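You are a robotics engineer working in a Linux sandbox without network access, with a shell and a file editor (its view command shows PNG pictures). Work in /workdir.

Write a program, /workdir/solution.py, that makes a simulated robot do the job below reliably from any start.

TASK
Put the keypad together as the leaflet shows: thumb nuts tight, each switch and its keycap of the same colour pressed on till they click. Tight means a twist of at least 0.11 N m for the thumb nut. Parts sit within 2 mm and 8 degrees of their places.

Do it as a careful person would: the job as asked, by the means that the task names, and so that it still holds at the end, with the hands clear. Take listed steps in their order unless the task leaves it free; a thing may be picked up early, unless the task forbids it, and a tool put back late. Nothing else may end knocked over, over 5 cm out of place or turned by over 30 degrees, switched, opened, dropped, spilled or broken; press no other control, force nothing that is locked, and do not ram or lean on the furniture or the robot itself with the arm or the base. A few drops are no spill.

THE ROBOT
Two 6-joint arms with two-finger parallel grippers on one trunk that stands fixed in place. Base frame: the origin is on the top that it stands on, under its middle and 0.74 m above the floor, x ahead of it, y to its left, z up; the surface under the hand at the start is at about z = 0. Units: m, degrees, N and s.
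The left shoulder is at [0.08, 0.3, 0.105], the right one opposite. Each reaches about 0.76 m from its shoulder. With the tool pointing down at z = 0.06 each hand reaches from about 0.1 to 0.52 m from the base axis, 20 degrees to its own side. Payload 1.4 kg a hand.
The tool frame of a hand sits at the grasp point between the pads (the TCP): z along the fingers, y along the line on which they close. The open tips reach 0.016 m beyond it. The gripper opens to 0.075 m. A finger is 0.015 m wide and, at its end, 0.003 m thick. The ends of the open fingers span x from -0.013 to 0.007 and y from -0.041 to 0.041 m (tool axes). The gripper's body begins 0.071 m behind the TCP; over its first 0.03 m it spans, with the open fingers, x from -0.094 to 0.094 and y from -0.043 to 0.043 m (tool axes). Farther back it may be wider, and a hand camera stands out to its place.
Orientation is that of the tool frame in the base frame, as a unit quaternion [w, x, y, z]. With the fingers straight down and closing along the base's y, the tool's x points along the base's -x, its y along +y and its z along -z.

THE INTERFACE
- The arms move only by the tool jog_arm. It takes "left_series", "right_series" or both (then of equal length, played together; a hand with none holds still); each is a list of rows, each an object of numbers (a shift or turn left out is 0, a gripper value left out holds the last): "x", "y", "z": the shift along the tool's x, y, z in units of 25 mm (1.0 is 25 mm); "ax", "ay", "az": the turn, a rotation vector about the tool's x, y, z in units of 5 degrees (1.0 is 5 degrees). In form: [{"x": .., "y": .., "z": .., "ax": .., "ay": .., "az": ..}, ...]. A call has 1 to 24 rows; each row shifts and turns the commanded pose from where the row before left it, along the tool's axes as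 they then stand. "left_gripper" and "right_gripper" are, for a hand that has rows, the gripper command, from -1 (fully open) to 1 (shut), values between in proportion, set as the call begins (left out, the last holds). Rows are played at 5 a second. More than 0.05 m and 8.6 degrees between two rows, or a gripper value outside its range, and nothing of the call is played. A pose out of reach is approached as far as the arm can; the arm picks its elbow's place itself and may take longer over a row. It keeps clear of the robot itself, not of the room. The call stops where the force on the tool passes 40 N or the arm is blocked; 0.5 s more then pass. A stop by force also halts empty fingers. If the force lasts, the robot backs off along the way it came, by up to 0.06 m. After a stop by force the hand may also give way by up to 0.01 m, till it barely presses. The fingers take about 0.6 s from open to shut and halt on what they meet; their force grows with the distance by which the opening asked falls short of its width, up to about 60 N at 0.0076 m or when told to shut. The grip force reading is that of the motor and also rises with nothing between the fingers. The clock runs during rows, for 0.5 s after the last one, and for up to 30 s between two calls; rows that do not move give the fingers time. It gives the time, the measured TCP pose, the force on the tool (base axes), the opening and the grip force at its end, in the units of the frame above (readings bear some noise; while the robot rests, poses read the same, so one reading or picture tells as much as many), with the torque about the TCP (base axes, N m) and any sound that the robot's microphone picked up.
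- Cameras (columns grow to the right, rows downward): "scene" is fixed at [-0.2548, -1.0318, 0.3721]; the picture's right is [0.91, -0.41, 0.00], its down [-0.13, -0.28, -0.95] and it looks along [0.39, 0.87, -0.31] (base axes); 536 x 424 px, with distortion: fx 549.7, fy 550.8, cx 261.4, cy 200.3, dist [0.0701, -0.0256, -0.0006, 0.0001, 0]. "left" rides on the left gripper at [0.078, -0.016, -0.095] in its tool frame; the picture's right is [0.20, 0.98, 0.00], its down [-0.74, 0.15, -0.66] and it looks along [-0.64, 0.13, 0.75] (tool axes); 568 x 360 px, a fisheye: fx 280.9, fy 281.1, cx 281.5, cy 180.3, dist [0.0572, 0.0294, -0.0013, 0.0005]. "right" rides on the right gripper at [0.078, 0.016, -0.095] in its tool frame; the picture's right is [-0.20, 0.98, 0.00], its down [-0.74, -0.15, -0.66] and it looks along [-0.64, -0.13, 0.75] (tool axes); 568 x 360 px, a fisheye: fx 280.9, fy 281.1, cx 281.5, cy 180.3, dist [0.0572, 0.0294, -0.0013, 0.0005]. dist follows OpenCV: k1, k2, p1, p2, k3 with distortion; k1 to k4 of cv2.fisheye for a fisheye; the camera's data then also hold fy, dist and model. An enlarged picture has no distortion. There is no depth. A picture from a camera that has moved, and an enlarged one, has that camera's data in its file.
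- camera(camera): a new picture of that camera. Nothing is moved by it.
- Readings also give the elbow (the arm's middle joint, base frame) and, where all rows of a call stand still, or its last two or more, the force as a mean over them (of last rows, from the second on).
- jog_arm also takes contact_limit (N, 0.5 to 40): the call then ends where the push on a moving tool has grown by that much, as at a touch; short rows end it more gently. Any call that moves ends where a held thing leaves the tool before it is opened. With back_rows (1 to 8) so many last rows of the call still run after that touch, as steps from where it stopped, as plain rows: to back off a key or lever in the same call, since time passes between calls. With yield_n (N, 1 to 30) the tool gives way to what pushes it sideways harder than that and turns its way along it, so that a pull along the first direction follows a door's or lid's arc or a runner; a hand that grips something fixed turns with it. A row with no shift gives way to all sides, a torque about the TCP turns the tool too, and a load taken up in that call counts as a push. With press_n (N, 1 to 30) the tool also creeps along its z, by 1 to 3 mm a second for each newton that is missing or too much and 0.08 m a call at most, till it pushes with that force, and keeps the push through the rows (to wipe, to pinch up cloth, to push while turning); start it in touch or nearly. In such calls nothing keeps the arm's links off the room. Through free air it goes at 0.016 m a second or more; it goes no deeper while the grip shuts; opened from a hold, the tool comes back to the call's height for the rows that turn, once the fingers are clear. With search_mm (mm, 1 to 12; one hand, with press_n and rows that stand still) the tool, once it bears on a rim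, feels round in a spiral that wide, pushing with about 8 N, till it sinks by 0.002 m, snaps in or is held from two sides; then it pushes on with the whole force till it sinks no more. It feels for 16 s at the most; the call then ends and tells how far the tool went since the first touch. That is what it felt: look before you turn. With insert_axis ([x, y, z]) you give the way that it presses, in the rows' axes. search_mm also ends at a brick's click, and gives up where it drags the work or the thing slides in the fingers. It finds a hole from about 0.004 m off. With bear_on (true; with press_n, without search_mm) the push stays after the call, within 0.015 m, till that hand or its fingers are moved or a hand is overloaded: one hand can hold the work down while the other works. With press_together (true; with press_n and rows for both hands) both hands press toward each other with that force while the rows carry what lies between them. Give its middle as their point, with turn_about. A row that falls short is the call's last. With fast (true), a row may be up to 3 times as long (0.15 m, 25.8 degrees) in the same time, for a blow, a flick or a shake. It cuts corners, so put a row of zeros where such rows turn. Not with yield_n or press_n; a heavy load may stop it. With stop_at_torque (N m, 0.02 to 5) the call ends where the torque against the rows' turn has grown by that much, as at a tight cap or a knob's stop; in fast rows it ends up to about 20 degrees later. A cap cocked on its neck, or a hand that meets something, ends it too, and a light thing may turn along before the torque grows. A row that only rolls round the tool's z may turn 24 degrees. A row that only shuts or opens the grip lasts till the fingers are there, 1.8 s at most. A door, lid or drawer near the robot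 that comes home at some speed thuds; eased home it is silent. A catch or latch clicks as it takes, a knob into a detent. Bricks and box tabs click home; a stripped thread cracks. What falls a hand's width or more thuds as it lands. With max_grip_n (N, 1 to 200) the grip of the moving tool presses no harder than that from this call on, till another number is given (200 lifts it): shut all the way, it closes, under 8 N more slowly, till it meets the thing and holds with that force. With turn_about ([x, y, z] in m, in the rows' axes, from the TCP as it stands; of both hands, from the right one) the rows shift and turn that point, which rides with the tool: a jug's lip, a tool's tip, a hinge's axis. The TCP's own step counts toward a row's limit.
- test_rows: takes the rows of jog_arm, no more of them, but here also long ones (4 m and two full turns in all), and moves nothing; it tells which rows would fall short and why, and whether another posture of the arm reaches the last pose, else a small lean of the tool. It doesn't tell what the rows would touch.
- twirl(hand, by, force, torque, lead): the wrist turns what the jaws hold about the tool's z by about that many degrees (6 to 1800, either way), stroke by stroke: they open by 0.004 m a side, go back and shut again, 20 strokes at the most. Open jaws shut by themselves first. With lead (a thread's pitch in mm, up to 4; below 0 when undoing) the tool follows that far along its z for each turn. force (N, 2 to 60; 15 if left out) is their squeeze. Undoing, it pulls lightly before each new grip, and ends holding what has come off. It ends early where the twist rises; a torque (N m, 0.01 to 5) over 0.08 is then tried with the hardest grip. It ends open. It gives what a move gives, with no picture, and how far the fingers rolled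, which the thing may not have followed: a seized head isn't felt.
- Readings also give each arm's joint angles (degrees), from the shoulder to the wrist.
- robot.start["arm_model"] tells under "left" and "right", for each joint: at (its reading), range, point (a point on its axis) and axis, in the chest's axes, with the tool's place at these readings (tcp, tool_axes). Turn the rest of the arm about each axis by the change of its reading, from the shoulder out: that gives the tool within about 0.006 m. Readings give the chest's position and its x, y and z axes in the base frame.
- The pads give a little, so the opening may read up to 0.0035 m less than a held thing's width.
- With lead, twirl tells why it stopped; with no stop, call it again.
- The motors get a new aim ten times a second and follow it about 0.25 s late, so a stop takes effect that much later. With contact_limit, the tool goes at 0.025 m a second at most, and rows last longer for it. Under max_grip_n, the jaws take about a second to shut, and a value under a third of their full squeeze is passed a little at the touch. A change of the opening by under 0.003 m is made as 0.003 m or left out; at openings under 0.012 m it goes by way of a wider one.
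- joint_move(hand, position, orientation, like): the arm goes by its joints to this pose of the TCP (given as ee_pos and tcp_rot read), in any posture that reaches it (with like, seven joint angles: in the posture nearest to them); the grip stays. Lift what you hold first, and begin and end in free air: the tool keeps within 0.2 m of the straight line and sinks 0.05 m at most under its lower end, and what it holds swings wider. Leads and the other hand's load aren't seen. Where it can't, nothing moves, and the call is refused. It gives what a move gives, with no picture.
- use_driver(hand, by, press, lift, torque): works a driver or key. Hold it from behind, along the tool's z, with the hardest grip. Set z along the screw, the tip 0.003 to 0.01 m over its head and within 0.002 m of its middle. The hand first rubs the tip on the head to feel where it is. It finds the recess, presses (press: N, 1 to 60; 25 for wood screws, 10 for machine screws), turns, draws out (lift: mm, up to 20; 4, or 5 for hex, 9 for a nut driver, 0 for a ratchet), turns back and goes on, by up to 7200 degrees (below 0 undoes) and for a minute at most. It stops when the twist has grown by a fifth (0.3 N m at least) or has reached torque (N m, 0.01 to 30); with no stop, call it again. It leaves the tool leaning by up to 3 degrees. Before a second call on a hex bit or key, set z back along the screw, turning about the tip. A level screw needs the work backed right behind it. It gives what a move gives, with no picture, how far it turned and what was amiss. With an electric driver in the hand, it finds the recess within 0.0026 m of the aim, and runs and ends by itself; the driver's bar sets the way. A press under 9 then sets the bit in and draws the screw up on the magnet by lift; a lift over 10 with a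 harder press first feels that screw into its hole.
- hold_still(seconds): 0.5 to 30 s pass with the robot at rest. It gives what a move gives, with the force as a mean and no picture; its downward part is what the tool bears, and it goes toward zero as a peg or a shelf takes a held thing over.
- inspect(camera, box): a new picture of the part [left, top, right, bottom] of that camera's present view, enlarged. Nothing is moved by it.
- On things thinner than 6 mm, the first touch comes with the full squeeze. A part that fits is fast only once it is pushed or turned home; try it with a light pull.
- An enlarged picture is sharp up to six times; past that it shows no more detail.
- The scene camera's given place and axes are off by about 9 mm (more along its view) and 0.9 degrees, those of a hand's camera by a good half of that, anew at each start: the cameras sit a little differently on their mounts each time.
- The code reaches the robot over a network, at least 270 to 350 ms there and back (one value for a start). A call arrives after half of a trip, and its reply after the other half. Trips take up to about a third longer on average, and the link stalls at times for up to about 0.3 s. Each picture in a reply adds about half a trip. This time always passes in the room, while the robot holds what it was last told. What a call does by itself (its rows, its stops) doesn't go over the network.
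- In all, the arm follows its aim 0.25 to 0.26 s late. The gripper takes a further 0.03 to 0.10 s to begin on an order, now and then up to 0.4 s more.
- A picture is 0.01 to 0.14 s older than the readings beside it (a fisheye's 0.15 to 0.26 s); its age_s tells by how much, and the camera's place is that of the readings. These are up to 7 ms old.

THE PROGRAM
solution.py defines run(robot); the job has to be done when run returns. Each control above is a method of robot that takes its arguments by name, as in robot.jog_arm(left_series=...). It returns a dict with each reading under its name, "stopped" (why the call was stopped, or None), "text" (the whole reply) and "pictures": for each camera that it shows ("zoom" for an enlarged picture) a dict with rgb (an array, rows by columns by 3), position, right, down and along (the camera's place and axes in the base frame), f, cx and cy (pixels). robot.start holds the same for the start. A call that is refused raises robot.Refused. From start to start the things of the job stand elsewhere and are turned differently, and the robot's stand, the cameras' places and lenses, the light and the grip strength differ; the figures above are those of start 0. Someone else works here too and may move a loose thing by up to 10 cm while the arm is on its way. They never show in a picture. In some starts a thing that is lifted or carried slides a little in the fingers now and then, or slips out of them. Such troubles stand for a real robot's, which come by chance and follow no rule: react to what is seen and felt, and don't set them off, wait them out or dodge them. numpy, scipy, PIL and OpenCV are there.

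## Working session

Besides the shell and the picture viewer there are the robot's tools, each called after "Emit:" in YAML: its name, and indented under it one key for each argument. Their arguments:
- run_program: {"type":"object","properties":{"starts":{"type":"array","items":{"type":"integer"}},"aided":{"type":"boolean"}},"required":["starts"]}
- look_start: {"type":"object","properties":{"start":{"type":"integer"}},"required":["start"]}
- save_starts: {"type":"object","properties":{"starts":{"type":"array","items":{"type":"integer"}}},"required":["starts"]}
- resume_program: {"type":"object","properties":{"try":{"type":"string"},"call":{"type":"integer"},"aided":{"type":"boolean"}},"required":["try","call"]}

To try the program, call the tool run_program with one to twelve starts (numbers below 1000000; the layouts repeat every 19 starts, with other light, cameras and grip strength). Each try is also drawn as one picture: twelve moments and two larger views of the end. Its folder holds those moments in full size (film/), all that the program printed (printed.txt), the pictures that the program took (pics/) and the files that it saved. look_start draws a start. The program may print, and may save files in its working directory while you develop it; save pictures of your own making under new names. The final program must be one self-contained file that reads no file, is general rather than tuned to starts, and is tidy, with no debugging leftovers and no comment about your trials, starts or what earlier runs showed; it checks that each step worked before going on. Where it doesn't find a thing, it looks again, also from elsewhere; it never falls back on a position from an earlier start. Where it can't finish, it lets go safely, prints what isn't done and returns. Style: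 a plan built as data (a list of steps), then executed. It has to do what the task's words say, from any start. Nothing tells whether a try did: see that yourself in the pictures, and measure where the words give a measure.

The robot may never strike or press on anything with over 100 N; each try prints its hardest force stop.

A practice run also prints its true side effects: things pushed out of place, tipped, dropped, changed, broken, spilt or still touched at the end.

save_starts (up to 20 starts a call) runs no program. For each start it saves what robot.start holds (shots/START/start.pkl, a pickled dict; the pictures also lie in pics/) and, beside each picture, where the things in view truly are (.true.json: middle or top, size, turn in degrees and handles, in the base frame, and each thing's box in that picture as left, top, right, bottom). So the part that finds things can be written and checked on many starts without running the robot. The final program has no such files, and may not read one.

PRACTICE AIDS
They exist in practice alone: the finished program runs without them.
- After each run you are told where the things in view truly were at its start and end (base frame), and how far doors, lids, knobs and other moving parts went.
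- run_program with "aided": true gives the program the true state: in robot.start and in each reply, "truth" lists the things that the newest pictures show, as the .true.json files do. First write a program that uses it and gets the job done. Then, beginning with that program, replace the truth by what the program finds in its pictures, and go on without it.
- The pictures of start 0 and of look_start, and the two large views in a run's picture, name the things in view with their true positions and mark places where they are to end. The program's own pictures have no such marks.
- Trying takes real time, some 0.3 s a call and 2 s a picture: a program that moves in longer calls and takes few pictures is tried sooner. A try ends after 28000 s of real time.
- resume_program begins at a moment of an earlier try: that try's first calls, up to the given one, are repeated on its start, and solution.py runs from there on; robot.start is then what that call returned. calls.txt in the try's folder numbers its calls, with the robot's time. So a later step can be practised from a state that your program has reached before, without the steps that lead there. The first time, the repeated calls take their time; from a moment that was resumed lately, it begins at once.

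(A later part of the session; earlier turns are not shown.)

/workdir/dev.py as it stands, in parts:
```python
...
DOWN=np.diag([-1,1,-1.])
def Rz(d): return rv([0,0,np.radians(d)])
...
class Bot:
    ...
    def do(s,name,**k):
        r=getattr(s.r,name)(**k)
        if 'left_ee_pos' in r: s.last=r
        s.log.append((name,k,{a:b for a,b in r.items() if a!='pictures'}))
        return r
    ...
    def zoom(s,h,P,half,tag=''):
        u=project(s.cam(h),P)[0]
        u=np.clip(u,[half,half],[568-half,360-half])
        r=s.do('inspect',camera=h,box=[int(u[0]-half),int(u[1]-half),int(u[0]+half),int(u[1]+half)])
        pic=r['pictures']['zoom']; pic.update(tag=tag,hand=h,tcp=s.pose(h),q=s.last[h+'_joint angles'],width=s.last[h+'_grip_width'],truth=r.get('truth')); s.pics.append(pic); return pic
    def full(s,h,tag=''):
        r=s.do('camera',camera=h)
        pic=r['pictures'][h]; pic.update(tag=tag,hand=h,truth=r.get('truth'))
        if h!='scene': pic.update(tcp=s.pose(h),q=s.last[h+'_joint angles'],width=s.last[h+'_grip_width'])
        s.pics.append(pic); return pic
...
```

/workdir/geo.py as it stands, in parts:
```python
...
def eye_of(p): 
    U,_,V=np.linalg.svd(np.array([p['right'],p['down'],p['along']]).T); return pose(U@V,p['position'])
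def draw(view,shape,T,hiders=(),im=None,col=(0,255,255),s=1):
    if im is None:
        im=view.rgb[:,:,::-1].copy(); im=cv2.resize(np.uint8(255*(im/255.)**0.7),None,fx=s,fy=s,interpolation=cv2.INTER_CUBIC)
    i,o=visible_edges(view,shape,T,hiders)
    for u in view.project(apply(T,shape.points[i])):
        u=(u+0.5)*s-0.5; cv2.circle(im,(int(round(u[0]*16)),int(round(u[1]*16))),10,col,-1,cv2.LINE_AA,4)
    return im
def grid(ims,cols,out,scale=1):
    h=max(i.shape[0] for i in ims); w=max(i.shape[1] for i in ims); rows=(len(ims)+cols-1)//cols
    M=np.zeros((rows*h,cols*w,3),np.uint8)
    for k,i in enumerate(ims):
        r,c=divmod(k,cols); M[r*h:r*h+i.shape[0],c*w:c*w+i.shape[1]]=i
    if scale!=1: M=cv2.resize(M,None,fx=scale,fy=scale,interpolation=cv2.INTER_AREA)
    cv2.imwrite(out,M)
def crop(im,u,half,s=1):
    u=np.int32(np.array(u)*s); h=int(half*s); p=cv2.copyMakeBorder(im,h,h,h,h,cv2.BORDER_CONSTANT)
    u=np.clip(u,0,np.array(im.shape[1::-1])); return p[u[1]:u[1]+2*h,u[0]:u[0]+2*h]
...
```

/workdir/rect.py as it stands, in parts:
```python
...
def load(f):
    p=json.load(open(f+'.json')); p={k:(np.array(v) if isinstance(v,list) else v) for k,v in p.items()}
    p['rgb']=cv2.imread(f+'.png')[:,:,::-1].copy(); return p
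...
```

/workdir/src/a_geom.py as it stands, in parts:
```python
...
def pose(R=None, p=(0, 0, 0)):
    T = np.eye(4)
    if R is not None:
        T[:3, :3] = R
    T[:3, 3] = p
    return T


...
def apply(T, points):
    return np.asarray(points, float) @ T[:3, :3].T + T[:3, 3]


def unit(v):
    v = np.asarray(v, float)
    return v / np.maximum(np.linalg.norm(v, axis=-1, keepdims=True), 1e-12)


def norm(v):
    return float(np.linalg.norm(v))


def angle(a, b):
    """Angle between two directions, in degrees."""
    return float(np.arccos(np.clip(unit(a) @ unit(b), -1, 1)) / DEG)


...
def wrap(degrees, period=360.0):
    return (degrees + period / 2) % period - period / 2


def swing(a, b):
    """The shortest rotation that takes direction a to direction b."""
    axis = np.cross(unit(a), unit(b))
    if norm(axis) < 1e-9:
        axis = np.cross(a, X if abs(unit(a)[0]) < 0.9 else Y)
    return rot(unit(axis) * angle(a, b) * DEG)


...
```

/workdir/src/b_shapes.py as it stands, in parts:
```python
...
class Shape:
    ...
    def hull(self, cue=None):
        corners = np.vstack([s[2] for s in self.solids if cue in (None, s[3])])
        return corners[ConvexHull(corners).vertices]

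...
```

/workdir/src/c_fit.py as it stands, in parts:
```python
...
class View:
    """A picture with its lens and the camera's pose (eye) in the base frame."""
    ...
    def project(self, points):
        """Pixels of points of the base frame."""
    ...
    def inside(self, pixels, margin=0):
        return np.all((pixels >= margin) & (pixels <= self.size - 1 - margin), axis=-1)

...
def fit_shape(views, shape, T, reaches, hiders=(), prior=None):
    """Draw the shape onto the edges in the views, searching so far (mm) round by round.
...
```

View /workdir/v/a.png

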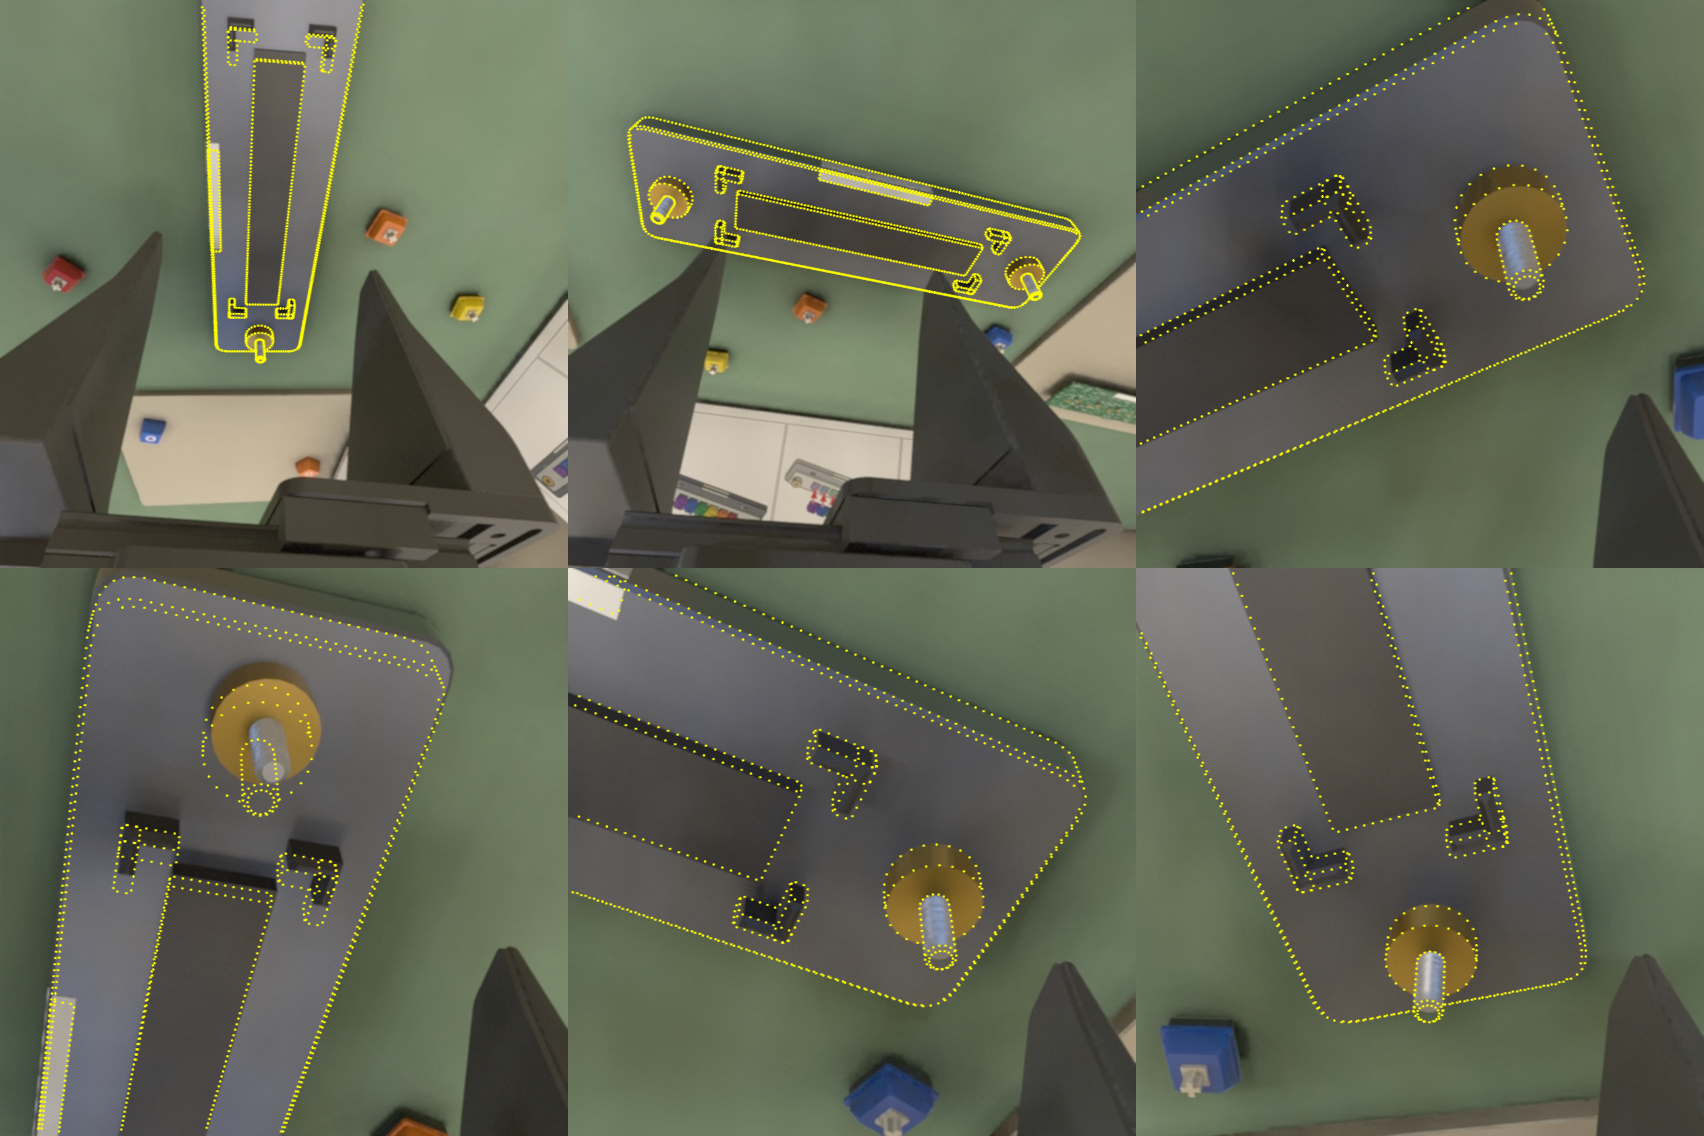

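```bash
cd /workdir; cat > t2.py <<'EOF'
from geo import *
import inspect as I, sys
def sphere(n):
    k=np.arange(n)+0.5; z=1-2*k/n; a=k*np.pi*(3-5**0.5); r=np.sqrt(1-z*z); return np.c_[r*np.cos(a),r*np.sin(a),z]
RS=np.array([swing(Z,u)@rot(Z*s*DEG) for u in sphere(300) for s in range(0,90,10)])
def rough(v,shape,mask,up=True):
    c=max(cv2.findContours(mask.astype(np.uint8),cv2.RETR_EXTERNAL,cv2.CHAIN_APPROX_SIMPLE)[0],key=cv2.contourArea)
    rays=v.rays(cv2.convexHull(c)[:,0].astype(float)); ax=unit(rays.mean(0)); e1=unit(np.cross(ax,X)); e2=np.cross(ax,e1)
    a=np.arange(32)*2*np.pi/32; D=np.outer(np.cos(a),e1)+np.outer(np.sin(a),e2)
    h=((rays/(rays@ax)[:,None])@D.T).max(0)
    V=shape.hull('tint'); m=V.mean(0)
    H=np.einsum('dk,hkj,vj->hdv',D,RS,V-m,optimize=True).max(2)
    B=np.c_[np.cos(a),np.sin(a)]; Pm=np.eye(32)-B@B.T/16
    Hp=H@Pm; s=(Hp@h)/(Hp**2).sum(1); res=np.sqrt(((Hp*s[:,None]-Pm@h)**2).mean(1))/s
    res=res+(0 if not up else (RS[:,2,2]<0.95)*1.0)
    out=[]
    for i in np.argsort(res):
        if any(angle(RS[i][:,2],T[:3,2])<20 for T in out) and not up: continue
        t=B.T@(h-s[i]*H[i])/16
        out.append(pose(RS[i],v.eye[:3,3]+(ax+t[0]*e1+t[1]*e2)/s[i]-RS[i]@m))
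        if len(out)==8: break
    return out
def tint(v,hue):
    hsv=cv2.cvtColor(cv2.GaussianBlur(v.rgb,(0,0),1).astype(np.float32)/255,cv2.COLOR_RGB2HSV)
    return (np.abs(wrap(hsv[...,0]-hue))<22)&(hsv[...,1]>(0.62 if 20<hue<60 else 0.42))
data={'switch':[],'cap':[],'nut':[],'case':[]}
for run,hues in (('005_start13',dict(switch=278,cap=225,nut=38)),('007_start8',dict(switch=228,cap=47,nut=38))):
    for p in pickle.load(open(f'runs/{run}/log.pkl','rb'))[1]:
        if p['tag'] in hues:
            v=View(p,eye_of(p)); m=tint(v,hues[p['tag']]); v.cues['tint']=np.float32(m); data[p['tag']].append([v,m,run])
def calibrate(mk,items,fixed,steps=(0.3,0.15,0.08),reach=(0.5,0.25)):
    par={k:p.default for k,p in I.signature(mk).parameters.items()}
    def ev(par):
        sh=mk(**par); fs=[fit_shape([v],sh,T,reach) for v,T in items]
        return np.mean([f.score for f in fs]),fs
    best,fs=ev(par)
    for st in steps:
        for k in par:
            if k in fixed: continue
            for sg in (1,-1):
                moved=False
                while True:
                    q=dict(par); q[k]=round(par[k]+sg*st,2)
                    try: s,f=ev(q)
                    except Exception: break
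                    if s>best+5e-4: best,par,fs,moved=s,q,f,True
                    else: break
                if moved: break
        for it,f in zip(items,fs): it[1]=f.T
        best,fs=ev(par)
        print(mk.__name__,round(best,3),par,flush=True)
    return mk(**par),fs
if __name__=='__main__':
  ims=[]
  for kind,mk,fixed in (('switch',mk_switch,('fw',)),('cap',mk_cap,('w0',)),('nut',mk_nut,('d',))):
    if kind not in sys.argv: continue
    sh=mk(); items=[]
    for v,m,run in data[kind]:
        fs=[fit_shape([v],sh,T,(2,1,0.6,0.3)) for T in rough(v,sh,m,up=not(kind=='nut' and 'start8' in run))]
        f=max(fs,key=lambda f:f.score); items.append([v,f.T])
    sh,fs=calibrate(mk,items,fixed)
    for (v,T),f in zip(items,fs):
        print(round(f.score,2),(f.T[:3,3]*1e3).round(1),f.T[:3,2].round(2))
        ims.append(crop(draw(v,sh,f.T),v.project(apply(f.T,sh.middle)),160))
  grid(ims,5,f'v/{sys.argv[1]}.png')
EOF
export OMP_NUM_THREADS=1 OPENBLAS_NUM_THREADS=1; (time python3 t2.py switch) > o1.txt 2>&1 & (time python3 t2.py cap nut) > o2.txt 2>&1; wait; cat o1.txt o2.txt; python3 -c "
import cv2,numpy as np
cv2.imwrite('v/a.png',np.vstack([cv2.imread('v/switch.png'),cv2.imread('v/cap.png')]))"
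```

```text
mk_switch 0.608 {'b0': 12.7, 'b1': 14.1, 'bz': 1.0, 'fz0': 4.5, 'fz1': 5.4, 'fw': 15.6, 'h0': 13.9, 'h1': 13.7, 'hz': 8, 'h2': 11.3, 'tz': 11.2, 'sw': 5.5, 'sz': 12.3, 'cw': 4.1, 'ct': 1.3, 'top': 16.3, 'r': 0.7, 'fr': 0.3}
mk_switch 0.645 {'b0': 12.7, 'b1': 14.1, 'bz': 1.15, 'fz0': 4.5, 'fz1': 5.7, 'fw': 15.6, 'h0': 14.05, 'h1': 13.4, 'hz': 8, 'h2': 11.3, 'tz': 11.2, 'sw': 5.35, 'sz': 12.3, 'cw': 4.1, 'ct': 1.3, 'top': 16.15, 'r': 0.85, 'fr': 0.3}
mk_switch 0.652 {'b0': 12.78, 'b1': 14.1, 'bz': 1.15, 'fz0': 4.5, 'fz1': 5.7, 'fw': 15.6, 'h0': 14.13, 'h1': 13.48, 'hz': 8, 'h2': 11.3, 'tz': 11.12, 'sw': 5.35, 'sz': 12.22, 'cw': 4.1, 'ct': 1.3, 'top': 16.15, 'r': 0.85, 'fr': 0.38}
0.74 [331.4 263.5   2.5] [0.07 0.02 1.  ]
0.7 [336.6 258.1   4.6] [0.07 0.02 1.  ]
0.7 [342.9 257.3   4.7] [0.05 0.04 1.  ]
0.37 [338.2 256.5  -0.9] [ 0.03 -0.01  1.  ]
0.81 [310.7 107.7  13.5] [-0.07  0.03  1.  ]
0.61 [306.6 113.   19.7] [ 0.32 -0.04  0.95]
0.63 [307.5 115.5  18. ] [ 0.3  -0.03  0.95]

real	0m9.837s
user	0m9.210s
sys	0m0.385s
mk_cap 0.839 {'w0': 18, 'w1': 17.9, 'z1': 5, 'w2': 14.3, 'top': 11.7, 'r0': 1.5, 'r2': 1.5, 'do': 7.5, 'di': 4.6}
mk_cap 0.888 {'w0': 18, 'w1': 17.9, 'z1': 4.85, 'w2': 14.15, 'top': 11.7, 'r0': 1.2, 'r2': 1.5, 'do': 7.35, 'di': 4.6}
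mk_cap 0.895 {'w0': 18, 'w1': 17.74, 'z1': 4.85, 'w2': 14.15, 'top': 11.7, 'r0': 1.28, 'r2': 1.42, 'do': 7.35, 'di': 4.6}
0.9 [ 270.6 -164.9    7.7] [0.05 0.05 1.  ]
0.9 [ 268.  -169.2   10.4] [0.05 0.06 1.  ]
0.86 [ 269.9 -176.2   11.2] [0.03 0.08 1.  ]
0.92 [ 267.7 -169.8    2.9] [0.06 0.04 1.  ]
0.9 [ 312.6 -134.3    1.4] [ 0.01 -0.05  1.  ]
0.89 [ 318.9 -136.3    1.7] [ 0.04 -0.04  1.  ]
mk_nut 0.587 {'dc': 11, 'zc': 3, 'd': 18, 'ch': 0.6, 'top': 12, 'dh': 5.2, 'dh2': 5.6}
mk_nut 0.588 {'dc': 11, 'zc': 3, 'd': 18, 'ch': 0.6, 'top': 12, 'dh': 5.2, 'dh2': 5.6}
mk_nut 0.587 {'dc': 11.08, 'zc': 3, 'd': 18, 'ch': 0.6, 'top': 12, 'dh': 5.2, 'dh2': 5.6}
0.7 [418.3 365.6   6.1] [0.06 0.02 1.  ]
0.65 [419.8 365.    0.6] [0.05 0.06 1.  ]
0.41 [305.9 261.6  17.9] [-0.44  0.04 -0.9 ]
0.54 [308.3 249.8  10.2] [-0.  1. -0.]
0.27 [302.  265.3  29.5] [-0.15  0.12 -0.98]
0.71 [318.3 257.   11.3] [-0.09  1.   -0.03]
0.68 [313.5 261.2  12.5] [-0.12  0.99  0.  ]
0.67 [307.8 264.8   9.9] [-0.13  0.99  0.  ]
0.66 [300.2 263.9   7.3] [-0.12  0.99  0.02]

real	0m7.957s
user	0m7.232s
sys	0m0.505s
```

View /workdir/v/a.png

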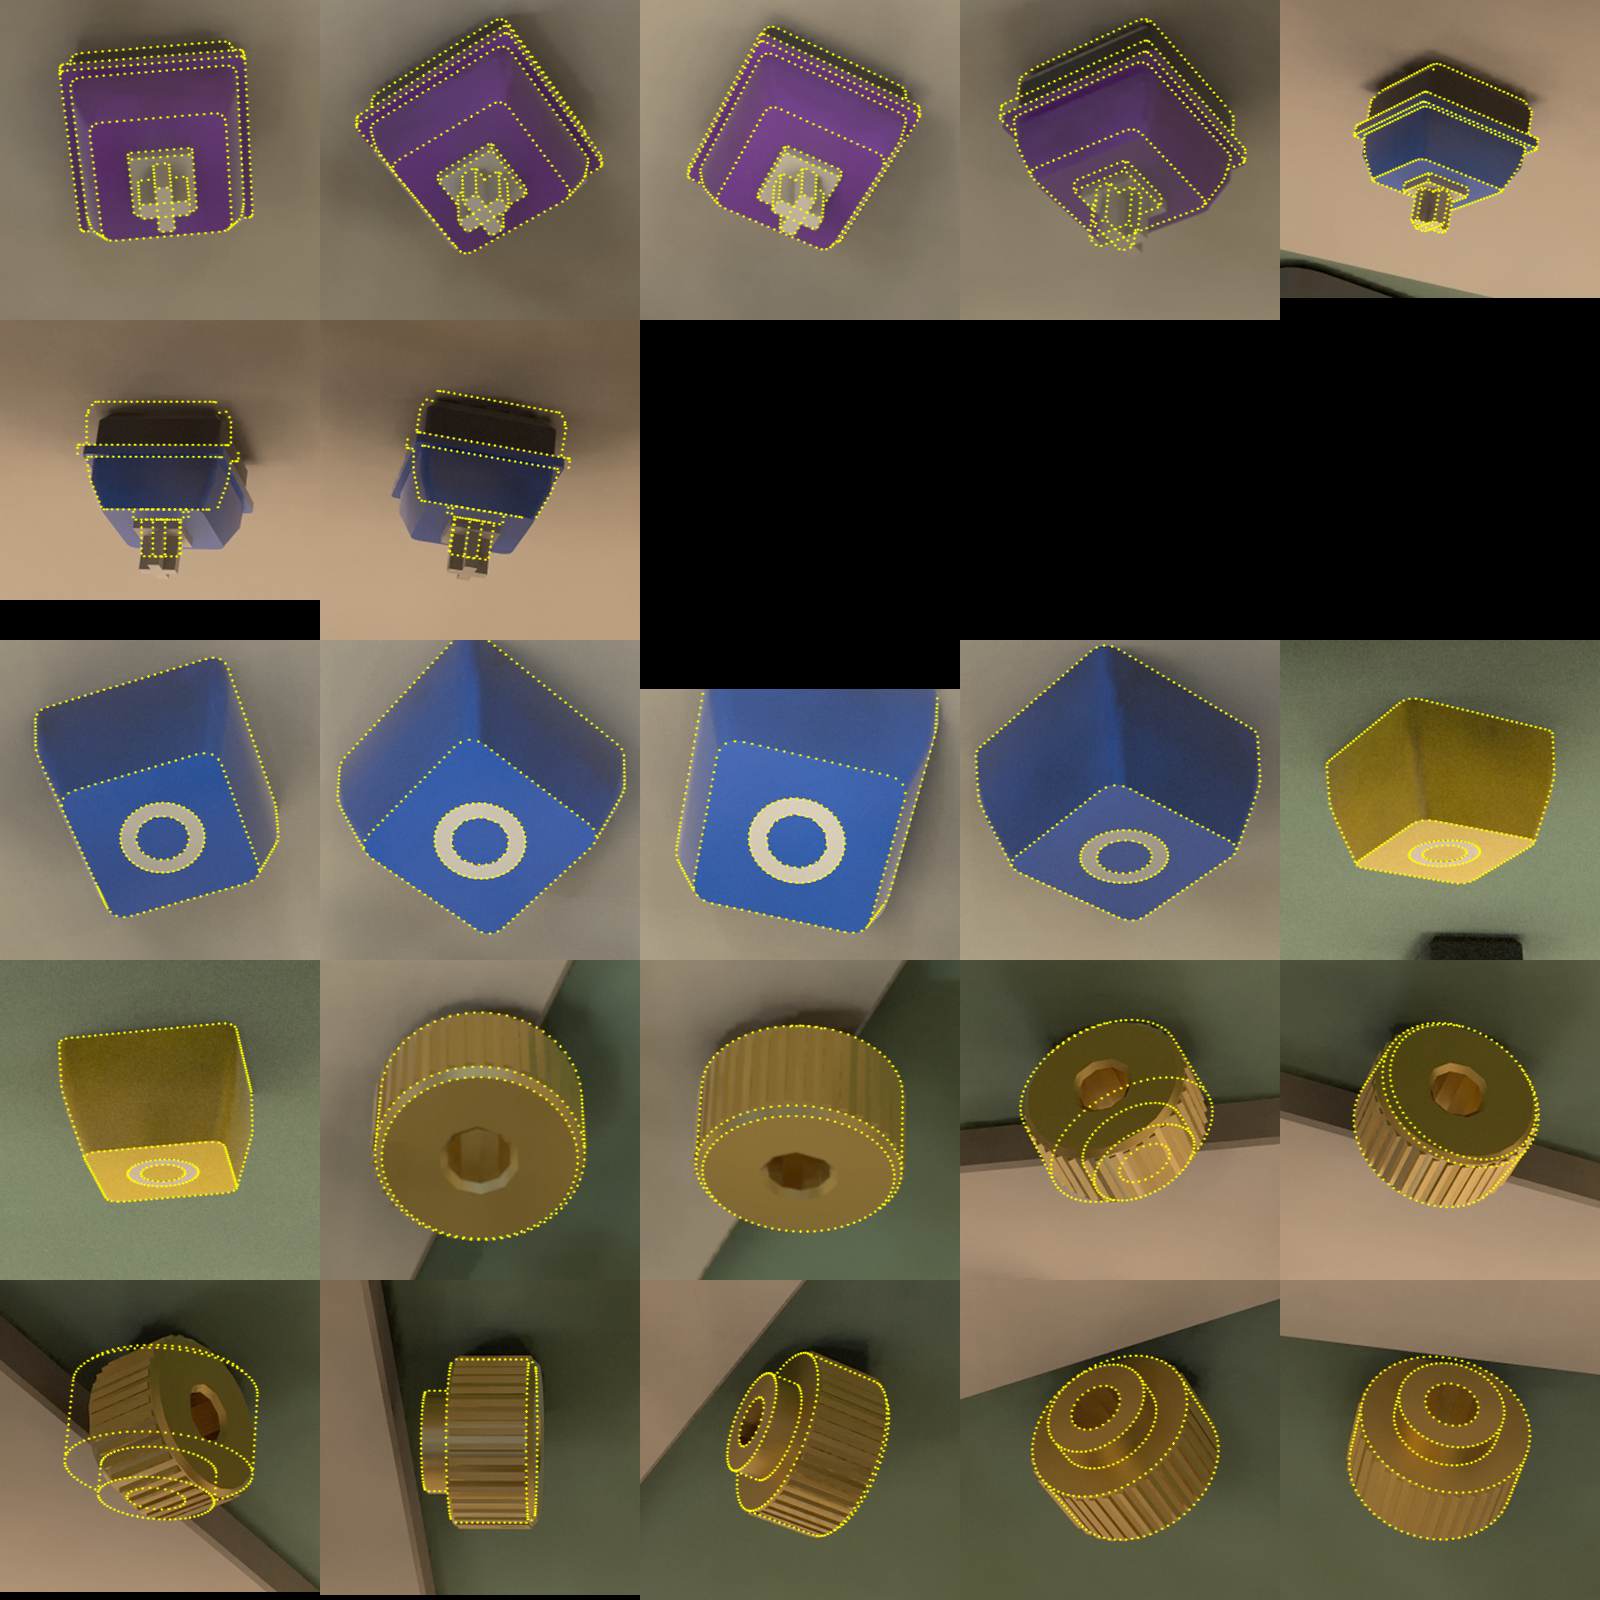

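```bash
cd /workdir; cat > solution.py <<'EOF'
import sys; sys.path.insert(0,'/workdir')
from dev import *
def run(robot):
    b=Bot(robot); H=('left','right'); SG={'left':1,'right':-1}
    truth={}
    def note(r):
        for t in r.get('truth') or []:
            k=t['name']+(str(np.round(t['centre'][:2],1)) if t['name']=='thumb nut' else '')
            truth[k]=t
    note(robot.start)
    def cyl(h,az,r,z,roll):
        return np.array([0.06+r*np.cos(np.radians(az)),SG[h]*(0.3+r*np.sin(np.radians(az))),z]),Rz(SG[h]*(az+roll))@DOWN
    state={}
    for h in H:
        p,R=b.pose(h); az=np.degrees(np.arctan2(SG[h]*p[1]-0.3,p[0]-0.06))
        state[h]=np.array([az,np.hypot(p[0]-0.06,SG[h]*p[1]-0.3),p[2],SG[h]*np.degrees(np.arctan2(-R[1,0],-R[0,0]))-az])
    def go(goal):
        n=max(int(max(np.abs(np.array(goal[h])-state[h]).max()/5,3)) for h in goal); S={}
        for h in goal:
            rows=[]; p0,R0=b.cmd[h]
            for i in range(1,n+1):
                p,R=cyl(h,*(state[h]+(np.array(goal[h])-state[h])*i/n))
                d=R0.T@(p-p0)/0.025; a=np.degrees(Rot.from_matrix(R0.T@R).as_rotvec())/5
                rows.append(dict(zip(('x','y','z','ax','ay','az'),map(float,[*d,*a])))); p0,R0=p,R
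            b.cmd[h]=(p0,R0); state[h]=np.array(goal[h],float); S[h]=rows
        for i in range(0,n,24):
            r=b.do('jog_arm',**{h+'_series':S[h][i:i+24] for h in goal})
            if r['stopped'] or 'out of reach' in r['text']: print(r['text'])
    go({h:[state[h][0],0.27,0.15,0] for h in H})
    for w in (0.07,0.02):
        b.do('jog_arm',left_series=[{'z':0}],right_series=[{'z':0}],left_gripper=1-2*w/0.075,right_gripper=1-2*w/0.075)
        for h in H:
            p,R=b.pose(h)
            for y in ((-w/2,w/2) if w>0.03 else (0,)): b.zoom(h,p+R@[0,y,0.008],55,'fing')
    b.do('jog_arm',left_series=[{'z':0}],right_series=[{'z':0}],left_gripper=0.9,right_gripper=0.9)
    go({h:[state[h][0],0.27,0.15,-90] for h in H})
    azs=[-72,-37,-2,33,68,100]; cnt={}
    for i in range(6):
        go({'left':[azs[5-i],0.27,0.15,-90],'right':[azs[i],0.27,0.15,-90]})
        for h in H:
            pic=b.full(h,'survey'); note(pic)
            for k,t in truth.items():
                u=project(pic,t['centre'])[0]; d=np.linalg.norm(np.array(t['centre'])-pic['position'])
                if not(15<u[0]<553 and 20<u[1]<330) or d>0.47: continue
                if u[1]>130 and abs(u[0]-284)<(u[1]-110)*0.8: continue
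                if t['size'][0]>0.03:
                    if cnt.get((k,h),0)>=2: continue
                    z=b.zoom(h,t['centre'],int(t['size'][0]/d*150+30),t['name']); cnt[k,h]=cnt.get((k,h),0)+1
                else:
                    if cnt.get((k,h),0)>=1: continue
                    z=b.zoom(h,t['centre'],47,t['name']); cnt[k,h]=1
                z['thing']=t
    # close views
    go({h:[0,0.27,0.13,0] for h in H})
    rng=np.random.default_rng(int(abs(robot.start['left_ee_pos'][2])*1e4))
    for h in H:
        L=[t for t in truth.values() if t['size'][0]<0.03 and 0.17<np.hypot(t['centre'][0]-0.06,SG[h]*t['centre'][1]-0.3)<0.41 and SG[h]*t['centre'][1]>-0.02 and t['centre'][0]>0.14]
        L.sort(key=lambda t:-t['tilt']+rng.random())
        for t in L[:4]:
            P=np.array(t['centre']); az=np.degrees(np.arctan2(SG[h]*P[1]-0.3,P[0]-0.06)); r=np.hypot(P[0]-0.06,SG[h]*P[1]-0.3)
            roll=rng.uniform(-80,80); R=Rz(SG[h]*(az+roll))@DOWN; p=P+R@[0.022,0,0]
            g=[np.degrees(np.arctan2(SG[h]*p[1]-0.3,p[0]-0.06)),np.hypot(p[0]-0.06,SG[h]*p[1]-0.3),0.085,roll]
            go({h:g}); g[2]=0.055; go({h:g})
            z=b.zoom(h,P,60,t['name']); z['thing']=t; z['close']=True
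            g[2]=0.085; go({h:g})
        go({h:[20,0.27,0.13,0]})
    for p in b.pics: p['rgb']=cv2.imencode('.png',p['rgb'])[1]
    pickle.dump((b.log,b.pics,truth,{k:v for k,v in robot.start.items() if k!='pictures'},b.base),open('log.pkl','wb'))
    print(len(truth),'things',len(b.pics),'pictures')
EOF
```

```text
(no output)
```

Emit:
run_program:
  starts: [2,4,5,10,12,15]
  aided: true

```text
start 2: the program ran to its end; ended at 104 s after 83 calls; force stops 0; side effects: none; picture: runs/008_start2/film.png
truly, at the start (base frame, m): keypad case middle [0.3, 0.07, 0.015], turned -90.0 degrees; circuit board middle [0.397, 0.344, 0.013], turned -95.0 degrees; switch plate middle [0.347, -0.177, 0.016], turned -92.0 degrees; thumb nut middle [0.249, 0.201, 0.006], turned -30.0 degrees; thumb nut middle [0.364, -0.013, 0.006], turned -152.0 degrees; orange switch middle [0.449, 0.172, 0.008], turned -173.0 degrees; yellow switch middle [0.159, 0.279, 0.006], turned -13.0 degrees; green switch middle [0.39, 0.436, 0.014], turned -4.0 degrees; blue switch middle [0.29, 0.214, 0.008], turned -134.0 degrees; purple switch middle [0.107, 0.112, 0.008], turned -5.0 degrees; red keycap middle [0.432, -0.024, 0.006], turned 157.0 degrees; orange keycap middle [0.338, -0.312, 0.006], turned 57.0 degrees; yellow keycap middle [0.244, 0.037, 0.006], turned -173.0 degrees; green keycap middle [0.202, -0.254, 0.012], turned -58.0 degrees; blue keycap middle [0.132, -0.122, 0.01], turned 120.0 degrees; purple keycap middle [0.166, -0.017, 0.006], turned 84.0 degrees
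truly, at the end (base frame, m): keypad case middle [0.3, 0.07, 0.015], turned -90.0 degrees; circuit board middle [0.397, 0.344, 0.013], turned -95.0 degrees; switch plate middle [0.347, -0.177, 0.016], turned -92.0 degrees; thumb nut middle [0.249, 0.201, 0.006], turned -30.0 degrees; thumb nut middle [0.364, -0.013, 0.006], turned -152.0 degrees; red switch middle [0.119, 0.365, 0.008], turned -171.0 degrees; orange switch middle [0.449, 0.172, 0.008], turned -173.0 degrees; yellow switch middle [0.159, 0.279, 0.006], turned -13.0 degrees; blue switch middle [0.29, 0.214, 0.008], turned -134.0 degrees; purple switch middle [0.107, 0.112, 0.008], turned -5.0 degrees; red keycap middle [0.432, -0.024, 0.006], turned 157.0 degrees; orange keycap middle [0.338, -0.312, 0.006], turned 57.0 degrees; yellow keycap middle [0.244, 0.037, 0.006], turned -173.0 degrees; green keycap middle [0.202, -0.254, 0.012], turned -58.0 degrees; blue keycap middle [0.132, -0.122, 0.01], turned 120.0 degrees; purple keycap middle [0.166, -0.017, 0.006], turned 84.0 degrees
17 things 51 pictures

start 4: the program ran to its end; ended at 90 s after 75 calls; force stops 0; side effects: none; picture: runs/008_start4/film.png
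truly, at the start (base frame, m): keypad case middle [0.426, 0.211, 0.015], turned 78.0 degrees; circuit board middle [0.472, 0.452, 0.013], turned -87.0 degrees; switch plate middle [0.443, -0.019, 0.016], turned -92.0 degrees; thumb nut middle [0.181, 0.2, 0.006], turned -67.0 degrees; thumb nut middle [0.146, 0.146, 0.006], turned 122.0 degrees; red switch middle [0.393, 0.494, 0.014], turned 145.0 degrees; yellow switch middle [0.41, 0.539, 0.014], turned -4.0 degrees; blue switch middle [0.306, 0.593, 0.008], turned -9.0 degrees; purple switch middle [0.406, 0.331, 0.006], turned -78.0 degrees; red keycap middle [0.059, 0.059, 0.006], turned 50.0 degrees; orange keycap middle [0.259, 0.154, 0.006], turned 146.0 degrees; yellow keycap middle [0.57, -0.033, 0.006], turned 125.0 degrees; green keycap middle [0.353, 0.071, 0.012], turned 49.0 degrees; blue keycap middle [0.519, -0.099, 0.006], turned 164.0 degrees; purple keycap middle [0.182, 0.279, 0.006], turned 1.0 degrees; cell middle [0.37, -0.34, 0.015], turned -90.0 degrees
truly, at the end (base frame, m): keypad case middle [0.426, 0.211, 0.015], turned 78.0 degrees; circuit board middle [0.472, 0.452, 0.013], turned -87.0 degrees; switch plate middle [0.443, -0.019, 0.016], turned -92.0 degrees; thumb nut middle [0.181, 0.2, 0.006], turned -67.0 degrees; thumb nut middle [0.146, 0.146, 0.006], turned 122.0 degrees; red switch middle [0.393, 0.494, 0.014], turned 145.0 degrees; orange switch middle [0.181, 0.537, 0.008], turned 125.0 degrees; blue switch middle [0.306, 0.593, 0.008], turned -9.0 degrees; purple switch middle [0.406, 0.331, 0.006], turned -78.0 degrees; red keycap middle [0.059, 0.059, 0.006], turned 50.0 degrees; orange keycap middle [0.259, 0.154, 0.006], turned 146.0 degrees; yellow keycap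 middle [0.57, -0.033, 0.006], turned 125.0 degrees; green keycap middle [0.353, 0.071, 0.012], turned 49.0 degrees; blue keycap middle [0.519, -0.099, 0.006], turned 164.0 degrees; purple keycap middle [0.182, 0.279, 0.006], turned 1.0 degrees; cell middle [0.37, -0.34, 0.015], turned -90.0 degrees
21 things 47 pictures

start 5: the program ran to its end; ended at 104 s after 80 calls; force stops 0; side effects: none; picture: runs/008_start5/film.png
truly, at the start (base frame, m): keypad case middle [0.356, 0.216, 0.015], turned -95.0 degrees; circuit board middle [0.452, 0.46, 0.013], turned -90.0 degrees; switch plate middle [0.45, -0.02, 0.016], turned -90.0 degrees; thumb nut middle [0.504, 0.455, 0.006], turned -40.0 degrees; thumb nut middle [0.356, -0.132, 0.008], turned 0.0 degrees; red switch middle [0.297, 0.394, 0.014], turned -88.0 degrees; orange switch middle [0.457, 0.191, 0.008], turned 150.0 degrees; yellow switch middle [0.295, 0.29, 0.008], turned 16.0 degrees; green switch middle [0.207, 0.423, 0.008], turned 121.0 degrees; blue switch middle [0.467, 0.368, 0.014], turned 136.0 degrees; purple switch middle [0.394, 0.477, 0.014], turned -153.0 degrees; red keycap middle [0.499, -0.012, 0.009], turned -63.0 degrees; orange keycap middle [0.309, -0.113, 0.012], turned -152.0 degrees; yellow keycap middle [0.57, -0.036, 0.006], turned -6.0 degrees; green keycap middle [0.276, 0.247, 0.006], turned -173.0 degrees; blue keycap middle [0.223, -0.148, 0.006], turned -15.0 degrees
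truly, at the end (base frame, m): keypad case middle [0.356, 0.216, 0.015], turned -95.0 degrees; circuit board middle [0.452, 0.46, 0.013], turned -90.0 degrees; switch plate middle [0.45, -0.02, 0.016], turned -90.0 degrees; thumb nut middle [0.504, 0.455, 0.006], turned -40.0 degrees; thumb nut middle [0.356, -0.132, 0.008], turned 0.0 degrees; red switch middle [0.297, 0.394, 0.014], turned -88.0 degrees; orange switch middle [0.457, 0.191, 0.008], turned 150.0 degrees; yellow switch middle [0.295, 0.29, 0.008], turned 16.0 degrees; green switch middle [0.207, 0.423, 0.008], turned 121.0 degrees; blue switch middle [0.467, 0.368, 0.014], turned 136.0 degrees; purple switch middle [0.394, 0.477, 0.014], turned -153.0 degrees; red keycap middle [0.499, -0.012, 0.009], turned -63.0 degrees; orange keycap middle [0.309, -0.113, 0.012], turned -152.0 degrees; yellow keycap middle [0.57, -0.036, 0.006], turned -6.0 degrees; green keycap middle [0.276, 0.247, 0.006], turned -173.0 degrees; blue keycap middle [0.223, -0.148, 0.006], turned -15.0 degrees
17 things 45 pictures

start 10: the program crashed; ended at 113 s after 95 calls; force stops 0; side effects: none; picture: runs/008_start10/film.png
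truly, at the start (base frame, m): keypad case middle [0.308, 0.071, 0.015], turned -87.0 degrees; circuit board middle [0.407, 0.321, 0.013], turned -94.0 degrees; switch plate middle [0.413, -0.165, 0.016], turned -94.0 degrees; thumb nut middle [0.244, 0.368, 0.012], turned 132.0 degrees; thumb nut middle [0.318, -0.318, 0.006], turned -11.0 degrees; red switch middle [0.412, 0.199, 0.006], turned 167.0 degrees; orange switch middle [0.114, 0.178, 0.008], turned -1.0 degrees; yellow switch middle [0.211, 0.139, 0.008], turned 28.0 degrees; green switch middle [0.274, 0.288, 0.014], turned 34.0 degrees; blue switch middle [0.323, 0.211, 0.008], turned 111.0 degrees; purple switch middle [0.142, 0.365, 0.008], turned -19.0 degrees; red keycap middle [0.039, -0.155, 0.006], turned -94.0 degrees; orange keycap middle [0.262, -0.111, 0.012], turned 152.0 degrees; yellow keycap middle [0.166, -0.132, 0.006], turned 154.0 degrees; green keycap middle [0.256, -0.299, 0.006], turned 79.0 degrees; blue keycap middle [0.22, 0.058, 0.006], turned 3.0 degrees
truly, at the end (base frame, m): keypad case middle [0.308, 0.071, 0.015], turned -87.0 degrees; circuit board middle [0.407, 0.321, 0.013], turned -94.0 degrees; switch plate middle [0.413, -0.165, 0.016], turned -94.0 degrees; thumb nut middle [0.244, 0.368, 0.012], turned 132.0 degrees; thumb nut middle [0.318, -0.318, 0.006], turned -11.0 degrees; red switch middle [0.412, 0.199, 0.006], turned 167.0 degrees; orange switch middle [0.114, 0.178, 0.008], turned -1.0 degrees; yellow switch middle [0.211, 0.139, 0.008], turned 28.0 degrees; green switch middle [0.274, 0.288, 0.014], turned 34.0 degrees; blue switch middle [0.323, 0.211, 0.008], turned 111.0 degrees; purple switch middle [0.142, 0.365, 0.008], turned -19.0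 degrees; red keycap middle [0.039, -0.155, 0.006], turned -94.0 degrees; orange keycap middle [0.262, -0.111, 0.012], turned 152.0 degrees; yellow keycap middle [0.166, -0.132, 0.006], turned 154.0 degrees; green keycap middle [0.256, -0.299, 0.006], turned 79.0 degrees; blue keycap middle [0.22, 0.058, 0.006], turned 3.0 degrees
Traceback (most recent call last):
  File "solution.py", line 66, in run
    go({h:[20,0.27,0.13,0]})
    ~~^^^^^^^^^^^^^^^^^^^^^^
  File "solution.py", line 27, in go
    r=b.do('jog_arm',**{h+'_series':S[h][i:i+24] for h in goal})
  File "/workdir/dev.py", line 29, in do
    r=getattr(s.r,name)(**k)
Refused: row 1 steps farther than a row can; nothing moved

start 12: the program ran to its end; ended at 84 s after 66 calls; force stops 0; side effects: none; picture: runs/008_start12/film.png
truly, at the start (base frame, m): keypad case middle [0.322, 0.235, 0.015], turned 178.0 degrees; circuit board middle [0.425, 0.607, 0.013], turned -82.0 degrees; switch plate middle [0.45, 0.08, 0.016], turned -90.0 degrees; thumb nut middle [0.425, 0.31, 0.006], turned -26.0 degrees; thumb nut middle [0.392, 0.412, 0.006], turned 137.0 degrees; red switch middle [0.218, 0.475, 0.008], turned 113.0 degrees; orange switch middle [0.273, 0.36, 0.008], turned 126.0 degrees; yellow switch middle [0.331, 0.561, 0.014], turned -171.0 degrees; green switch middle [0.37, 0.37, 0.008], turned 171.0 degrees; blue switch middle [0.608, 0.559, 0.008], turned -131.0 degrees; purple switch middle [0.364, 0.622, 0.014], turned 77.0 degrees; red keycap middle [0.172, 0.081, 0.006], turned -47.0 degrees; orange keycap middle [0.284, 0.118, 0.012], turned -88.0 degrees; yellow keycap middle [0.162, 0.222, 0.006], turned -38.0 degrees; green keycap middle [0.254, 0.304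, 0.006], turned 106.0 degrees; blue keycap middle [0.165, 0.409, 0.006], turned -118.0 degrees
truly, at the end (base frame, m): keypad case middle [0.322, 0.235, 0.015], turned 178.0 degrees; circuit board middle [0.425, 0.607, 0.013], turned -82.0 degrees; switch plate middle [0.45, 0.08, 0.016], turned -90.0 degrees; thumb nut middle [0.425, 0.31, 0.006], turned -26.0 degrees; thumb nut middle [0.392, 0.412, 0.006], turned 137.0 degrees; orange switch middle [0.273, 0.36, 0.008], turned 126.0 degrees; green switch middle [0.37, 0.37, 0.008], turned 171.0 degrees; blue switch middle [0.608, 0.559, 0.008], turned -131.0 degrees; purple switch middle [0.364, 0.622, 0.014], turned 77.0 degrees; red keycap middle [0.172, 0.081, 0.006], turned -47.0 degrees; orange keycap middle [0.284, 0.118, 0.012], turned -88.0 degrees; yellow keycap middle [0.162, 0.222, 0.006], turned -38.0 degrees; green keycap middle [0.254, 0.304, 0.006], turned 106.0 degrees; purple keycap middle [0.243, 0.072, 0.012], turned 30.0 degrees; lid clip middle [0.37, -0.386, 0.015], turned -90.0 degrees; battery lid middle [0.37, -0.49, 0.015], turned -90.0 degrees
16 things 40 pictures

start 15: the program ran to its end; ended at 108 s after 85 calls; force stops 0; side effects: none; picture: runs/008_start15/film.png
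truly, at the start (base frame, m): keypad case middle [0.108, 0.077, 0.015], turned 100.0 degrees; circuit board middle [0.402, 0.26, 0.013], turned -90.0 degrees; switch plate middle [0.395, -0.203, 0.016], turned -89.0 degrees; thumb nut middle [0.225, 0.176, 0.012], turned 99.0 degrees; thumb nut middle [0.363, 0.08, 0.006], turned 120.0 degrees; red switch middle [0.453, 0.334, 0.008], turned -114.0 degrees; orange switch middle [0.272, 0.279, 0.014], turned 51.0 degrees; yellow switch middle [0.503, 0.289, 0.008], turned -48.0 degrees; green switch middle [0.26, 0.359, 0.014], turned -144.0 degrees; blue switch middle [0.372, 0.379, 0.007], turned 67.0 degrees; purple switch middle [0.136, 0.23, 0.008], turned 53.0 degrees; red keycap middle [0.434, -0.25, 0.012], turned 9.0 degrees; orange keycap middle [0.338, 0.025, 0.006], turned 83.0 degrees; yellow keycap middle [0.307, -0.39, 0.006], turned 64.0 degrees; green keycap middle [0.218, -0.063, 0.006], turned 163.0 degrees; blue keycap middle [0.113, -0.12, 0.006], turned 92.0 degrees
truly, at the end (base frame, m): keypad case middle [0.108, 0.077, 0.015], turned 100.0 degrees; circuit board middle [0.402, 0.26, 0.013], turned -90.0 degrees; switch plate middle [0.395, -0.203, 0.016], turned -89.0 degrees; thumb nut middle [0.225, 0.176, 0.012], turned 99.0 degrees; thumb nut middle [0.363, 0.08, 0.006], turned 120.0 degrees; red switch middle [0.453, 0.334, 0.008], turned -114.0 degrees; orange switch middle [0.272, 0.279, 0.014], turned 51.0 degrees; yellow switch middle [0.503, 0.289, 0.008], turned -48.0 degrees; green switch middle [0.26, 0.359, 0.014], turned -144.0 degrees; purple switch middle [0.136, 0.23, 0.008], turned 53.0 degrees; red keycap middle [0.434, -0.25, 0.012], turned 9.0 degrees; orange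 keycap middle [0.338, 0.025, 0.006], turned 83.0 degrees; yellow keycap middle [0.307, -0.39, 0.006], turned 64.0 degrees; green keycap middle [0.218, -0.063, 0.006], turned 163.0 degrees; blue keycap middle [0.113, -0.12, 0.006], turned 92.0 degrees; purple keycap middle [0.319, -0.111, 0.012], turned -162.0 degrees
t: 16.4
left_ee_pos: [0.119, 0.5571, 0.1501]
left_tcp_rot: [-0.005, 0.114, 0.993, -0.006]
left_ft_force: [-0.6, -1.2, 0.3]
left_torque: [-0.04, 0.02, -0.02]
left_grip_width: 0.0045
left_gripper_force: 0.0
left_joint angles: [-67.4, -0.2, 0.0, 99.2, 81.8, 90.4, -80.4]
left_elbow: [0.0668, 0.318, 0.3689]
right_ee_pos: [0.2097, -0.0766, 0.1499]
right_tcp_rot: [-0.001, 0.957, -0.29, 0.0]
right_ft_force: [-0.3, 0.8, 0.3]
right_torque: [0.0, 0.03, 0.01]
right_grip_width: 0.0035
right_gripper_force: 0.0
right_joint angles: [65.5, 0.1, 0.0, 98.8, 81.0, 90.0, -80.8]
right_elbow: [0.069, -0.2811, 0.3691]
left joints allow a turn about the tool's z of: [30.0, -210.0]
right joints allow a turn about the tool's z of: [210.0, -30.0]
the left forearm leant on something, up to 11 N
chest position: [0.0001, 0.0001, 0.1049]
chest axes: [[1.0, 0.0, 0.0], [0.0, 1.0, 0.0], [0.0, 0.0, 1.0]]
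stops so far: 1
stopped in row 18 (left hand): the arm was blocked (forearm on something outside); the commanded pose is now the measured one
t: 40.8
left_ee_pos: [0.0837, 0.0301, 0.1557]
left_tcp_rot: [0.0, 0.999, 0.042, 0.01]
left_ft_force: [4.4, 4.0, -1.2]
left_torque: [-0.06, 0.24, 0.07]
left_grip_width: 0.0045
left_gripper_force: 0.1
left_joint angles: [94.9, 0.8, 0.0, 97.0, 82.2, 91.1, -80.4]
left_elbow: [0.0578, 0.2769, 0.3693]
left hand out of reach, approached as far as the arm can: row 6 (row 6: the arm would meet the robot's body; short by 0.018 m and 4.0 degrees)
right_ee_pos: [-0.0379, -0.5516, 0.1478]
right_tcp_rot: [0.0, 0.183, 0.983, 0.001]
right_ft_force: [0.9, -0.2, 0.0]
right_torque: [0.05, -0.02, -0.03]
right_grip_width: 0.0035
right_gripper_force: 0.1
right_joint angles: [-102.0, 0.5, 0.0, 98.9, 80.7, 89.9, -81.0]
right_elbow: [0.055, -0.3221, 0.369]
left joints allow a turn about the tool's z of: [30.0, -210.0]
right joints allow a turn about the tool's z of: [210.0, -30.0]
chest position: [0.0001, 0.0001, 0.1049]
chest axes: [[1.0, 0.0, 0.0], [0.0, 1.0, 0.0], [0.0, 0.0, 1.0]]
stops so far: 1
17 things 46 pictures
```

```bash
cd /workdir; cat >> geo.py <<'EOF'
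def load(run):
    L=pickle.load(open(run+'/log.pkl','rb'))
    for p in L[1]: p['rgb']=cv2.imdecode(p['rgb'],1)
    return L
def topdown(v,res=0.004,x=(-0.15,0.95),y=(-0.95,0.95)):
    gx,gy=np.meshgrid(np.arange(x[1],x[0],-res),np.arange(y[1],y[0],-res),indexing='ij')
    P=np.stack([gx,gy,0*gx],-1); u=v.project(P); ok=v.inside(u)&(apply(inv(v.eye),P)[...,2]>0.02)
    return cv2.remap(v.rgb,np.float32(u),None,cv2.INTER_LINEAR)*ok[...,None],ok,np.linalg.norm(P-v.eye[:3,3],axis=-1)
EOF
python3 - <<'EOF'
from geo import *
ims=[]
for s in (0,7,14,15,1,12):
    d=pickle.load(open(f'shots/{s}/start.pkl','rb'))
    M=None
    for c in ('scene','right','left'):
        p=d['pictures'][c]; v=View(p,eye_of(p)); im,ok,_=topdown(v)
        if c!='scene': ok&=im.max(2)>55
        M=im if M is None else np.where(ok[...,None],im,M)
    M=np.ascontiguousarray(M[:,:,::-1])
    for k in np.arange(-0.8,0.9,0.2): cv2.putText(M,'%.1f'%k,(int((0.95-k)/0.004)-8,10),0,0.3,(0,255,255)); cv2.putText(M,'%.1f'%k,(0,int((0.95-k)/0.004)+3),0,0.3,(0,255,255))
    cv2.putText(M,str(s),(440,260),0,0.6,(0,255,255)); ims.append(M)
pics=[p for p in load('runs/008_start15')[1] if p['tag']=='survey']
grid(ims,3,'v/a.png'); grid([p['rgb'][:,:,::-1] for p in pics],4,'v/b.png',0.63)
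cv2.imwrite('v/a.png',np.vstack([cv2.imread('v/a.png')[:,:1425],cv2.imread('v/b.png')[:,:1425]]))
EOF
```

```text
(no output)
```

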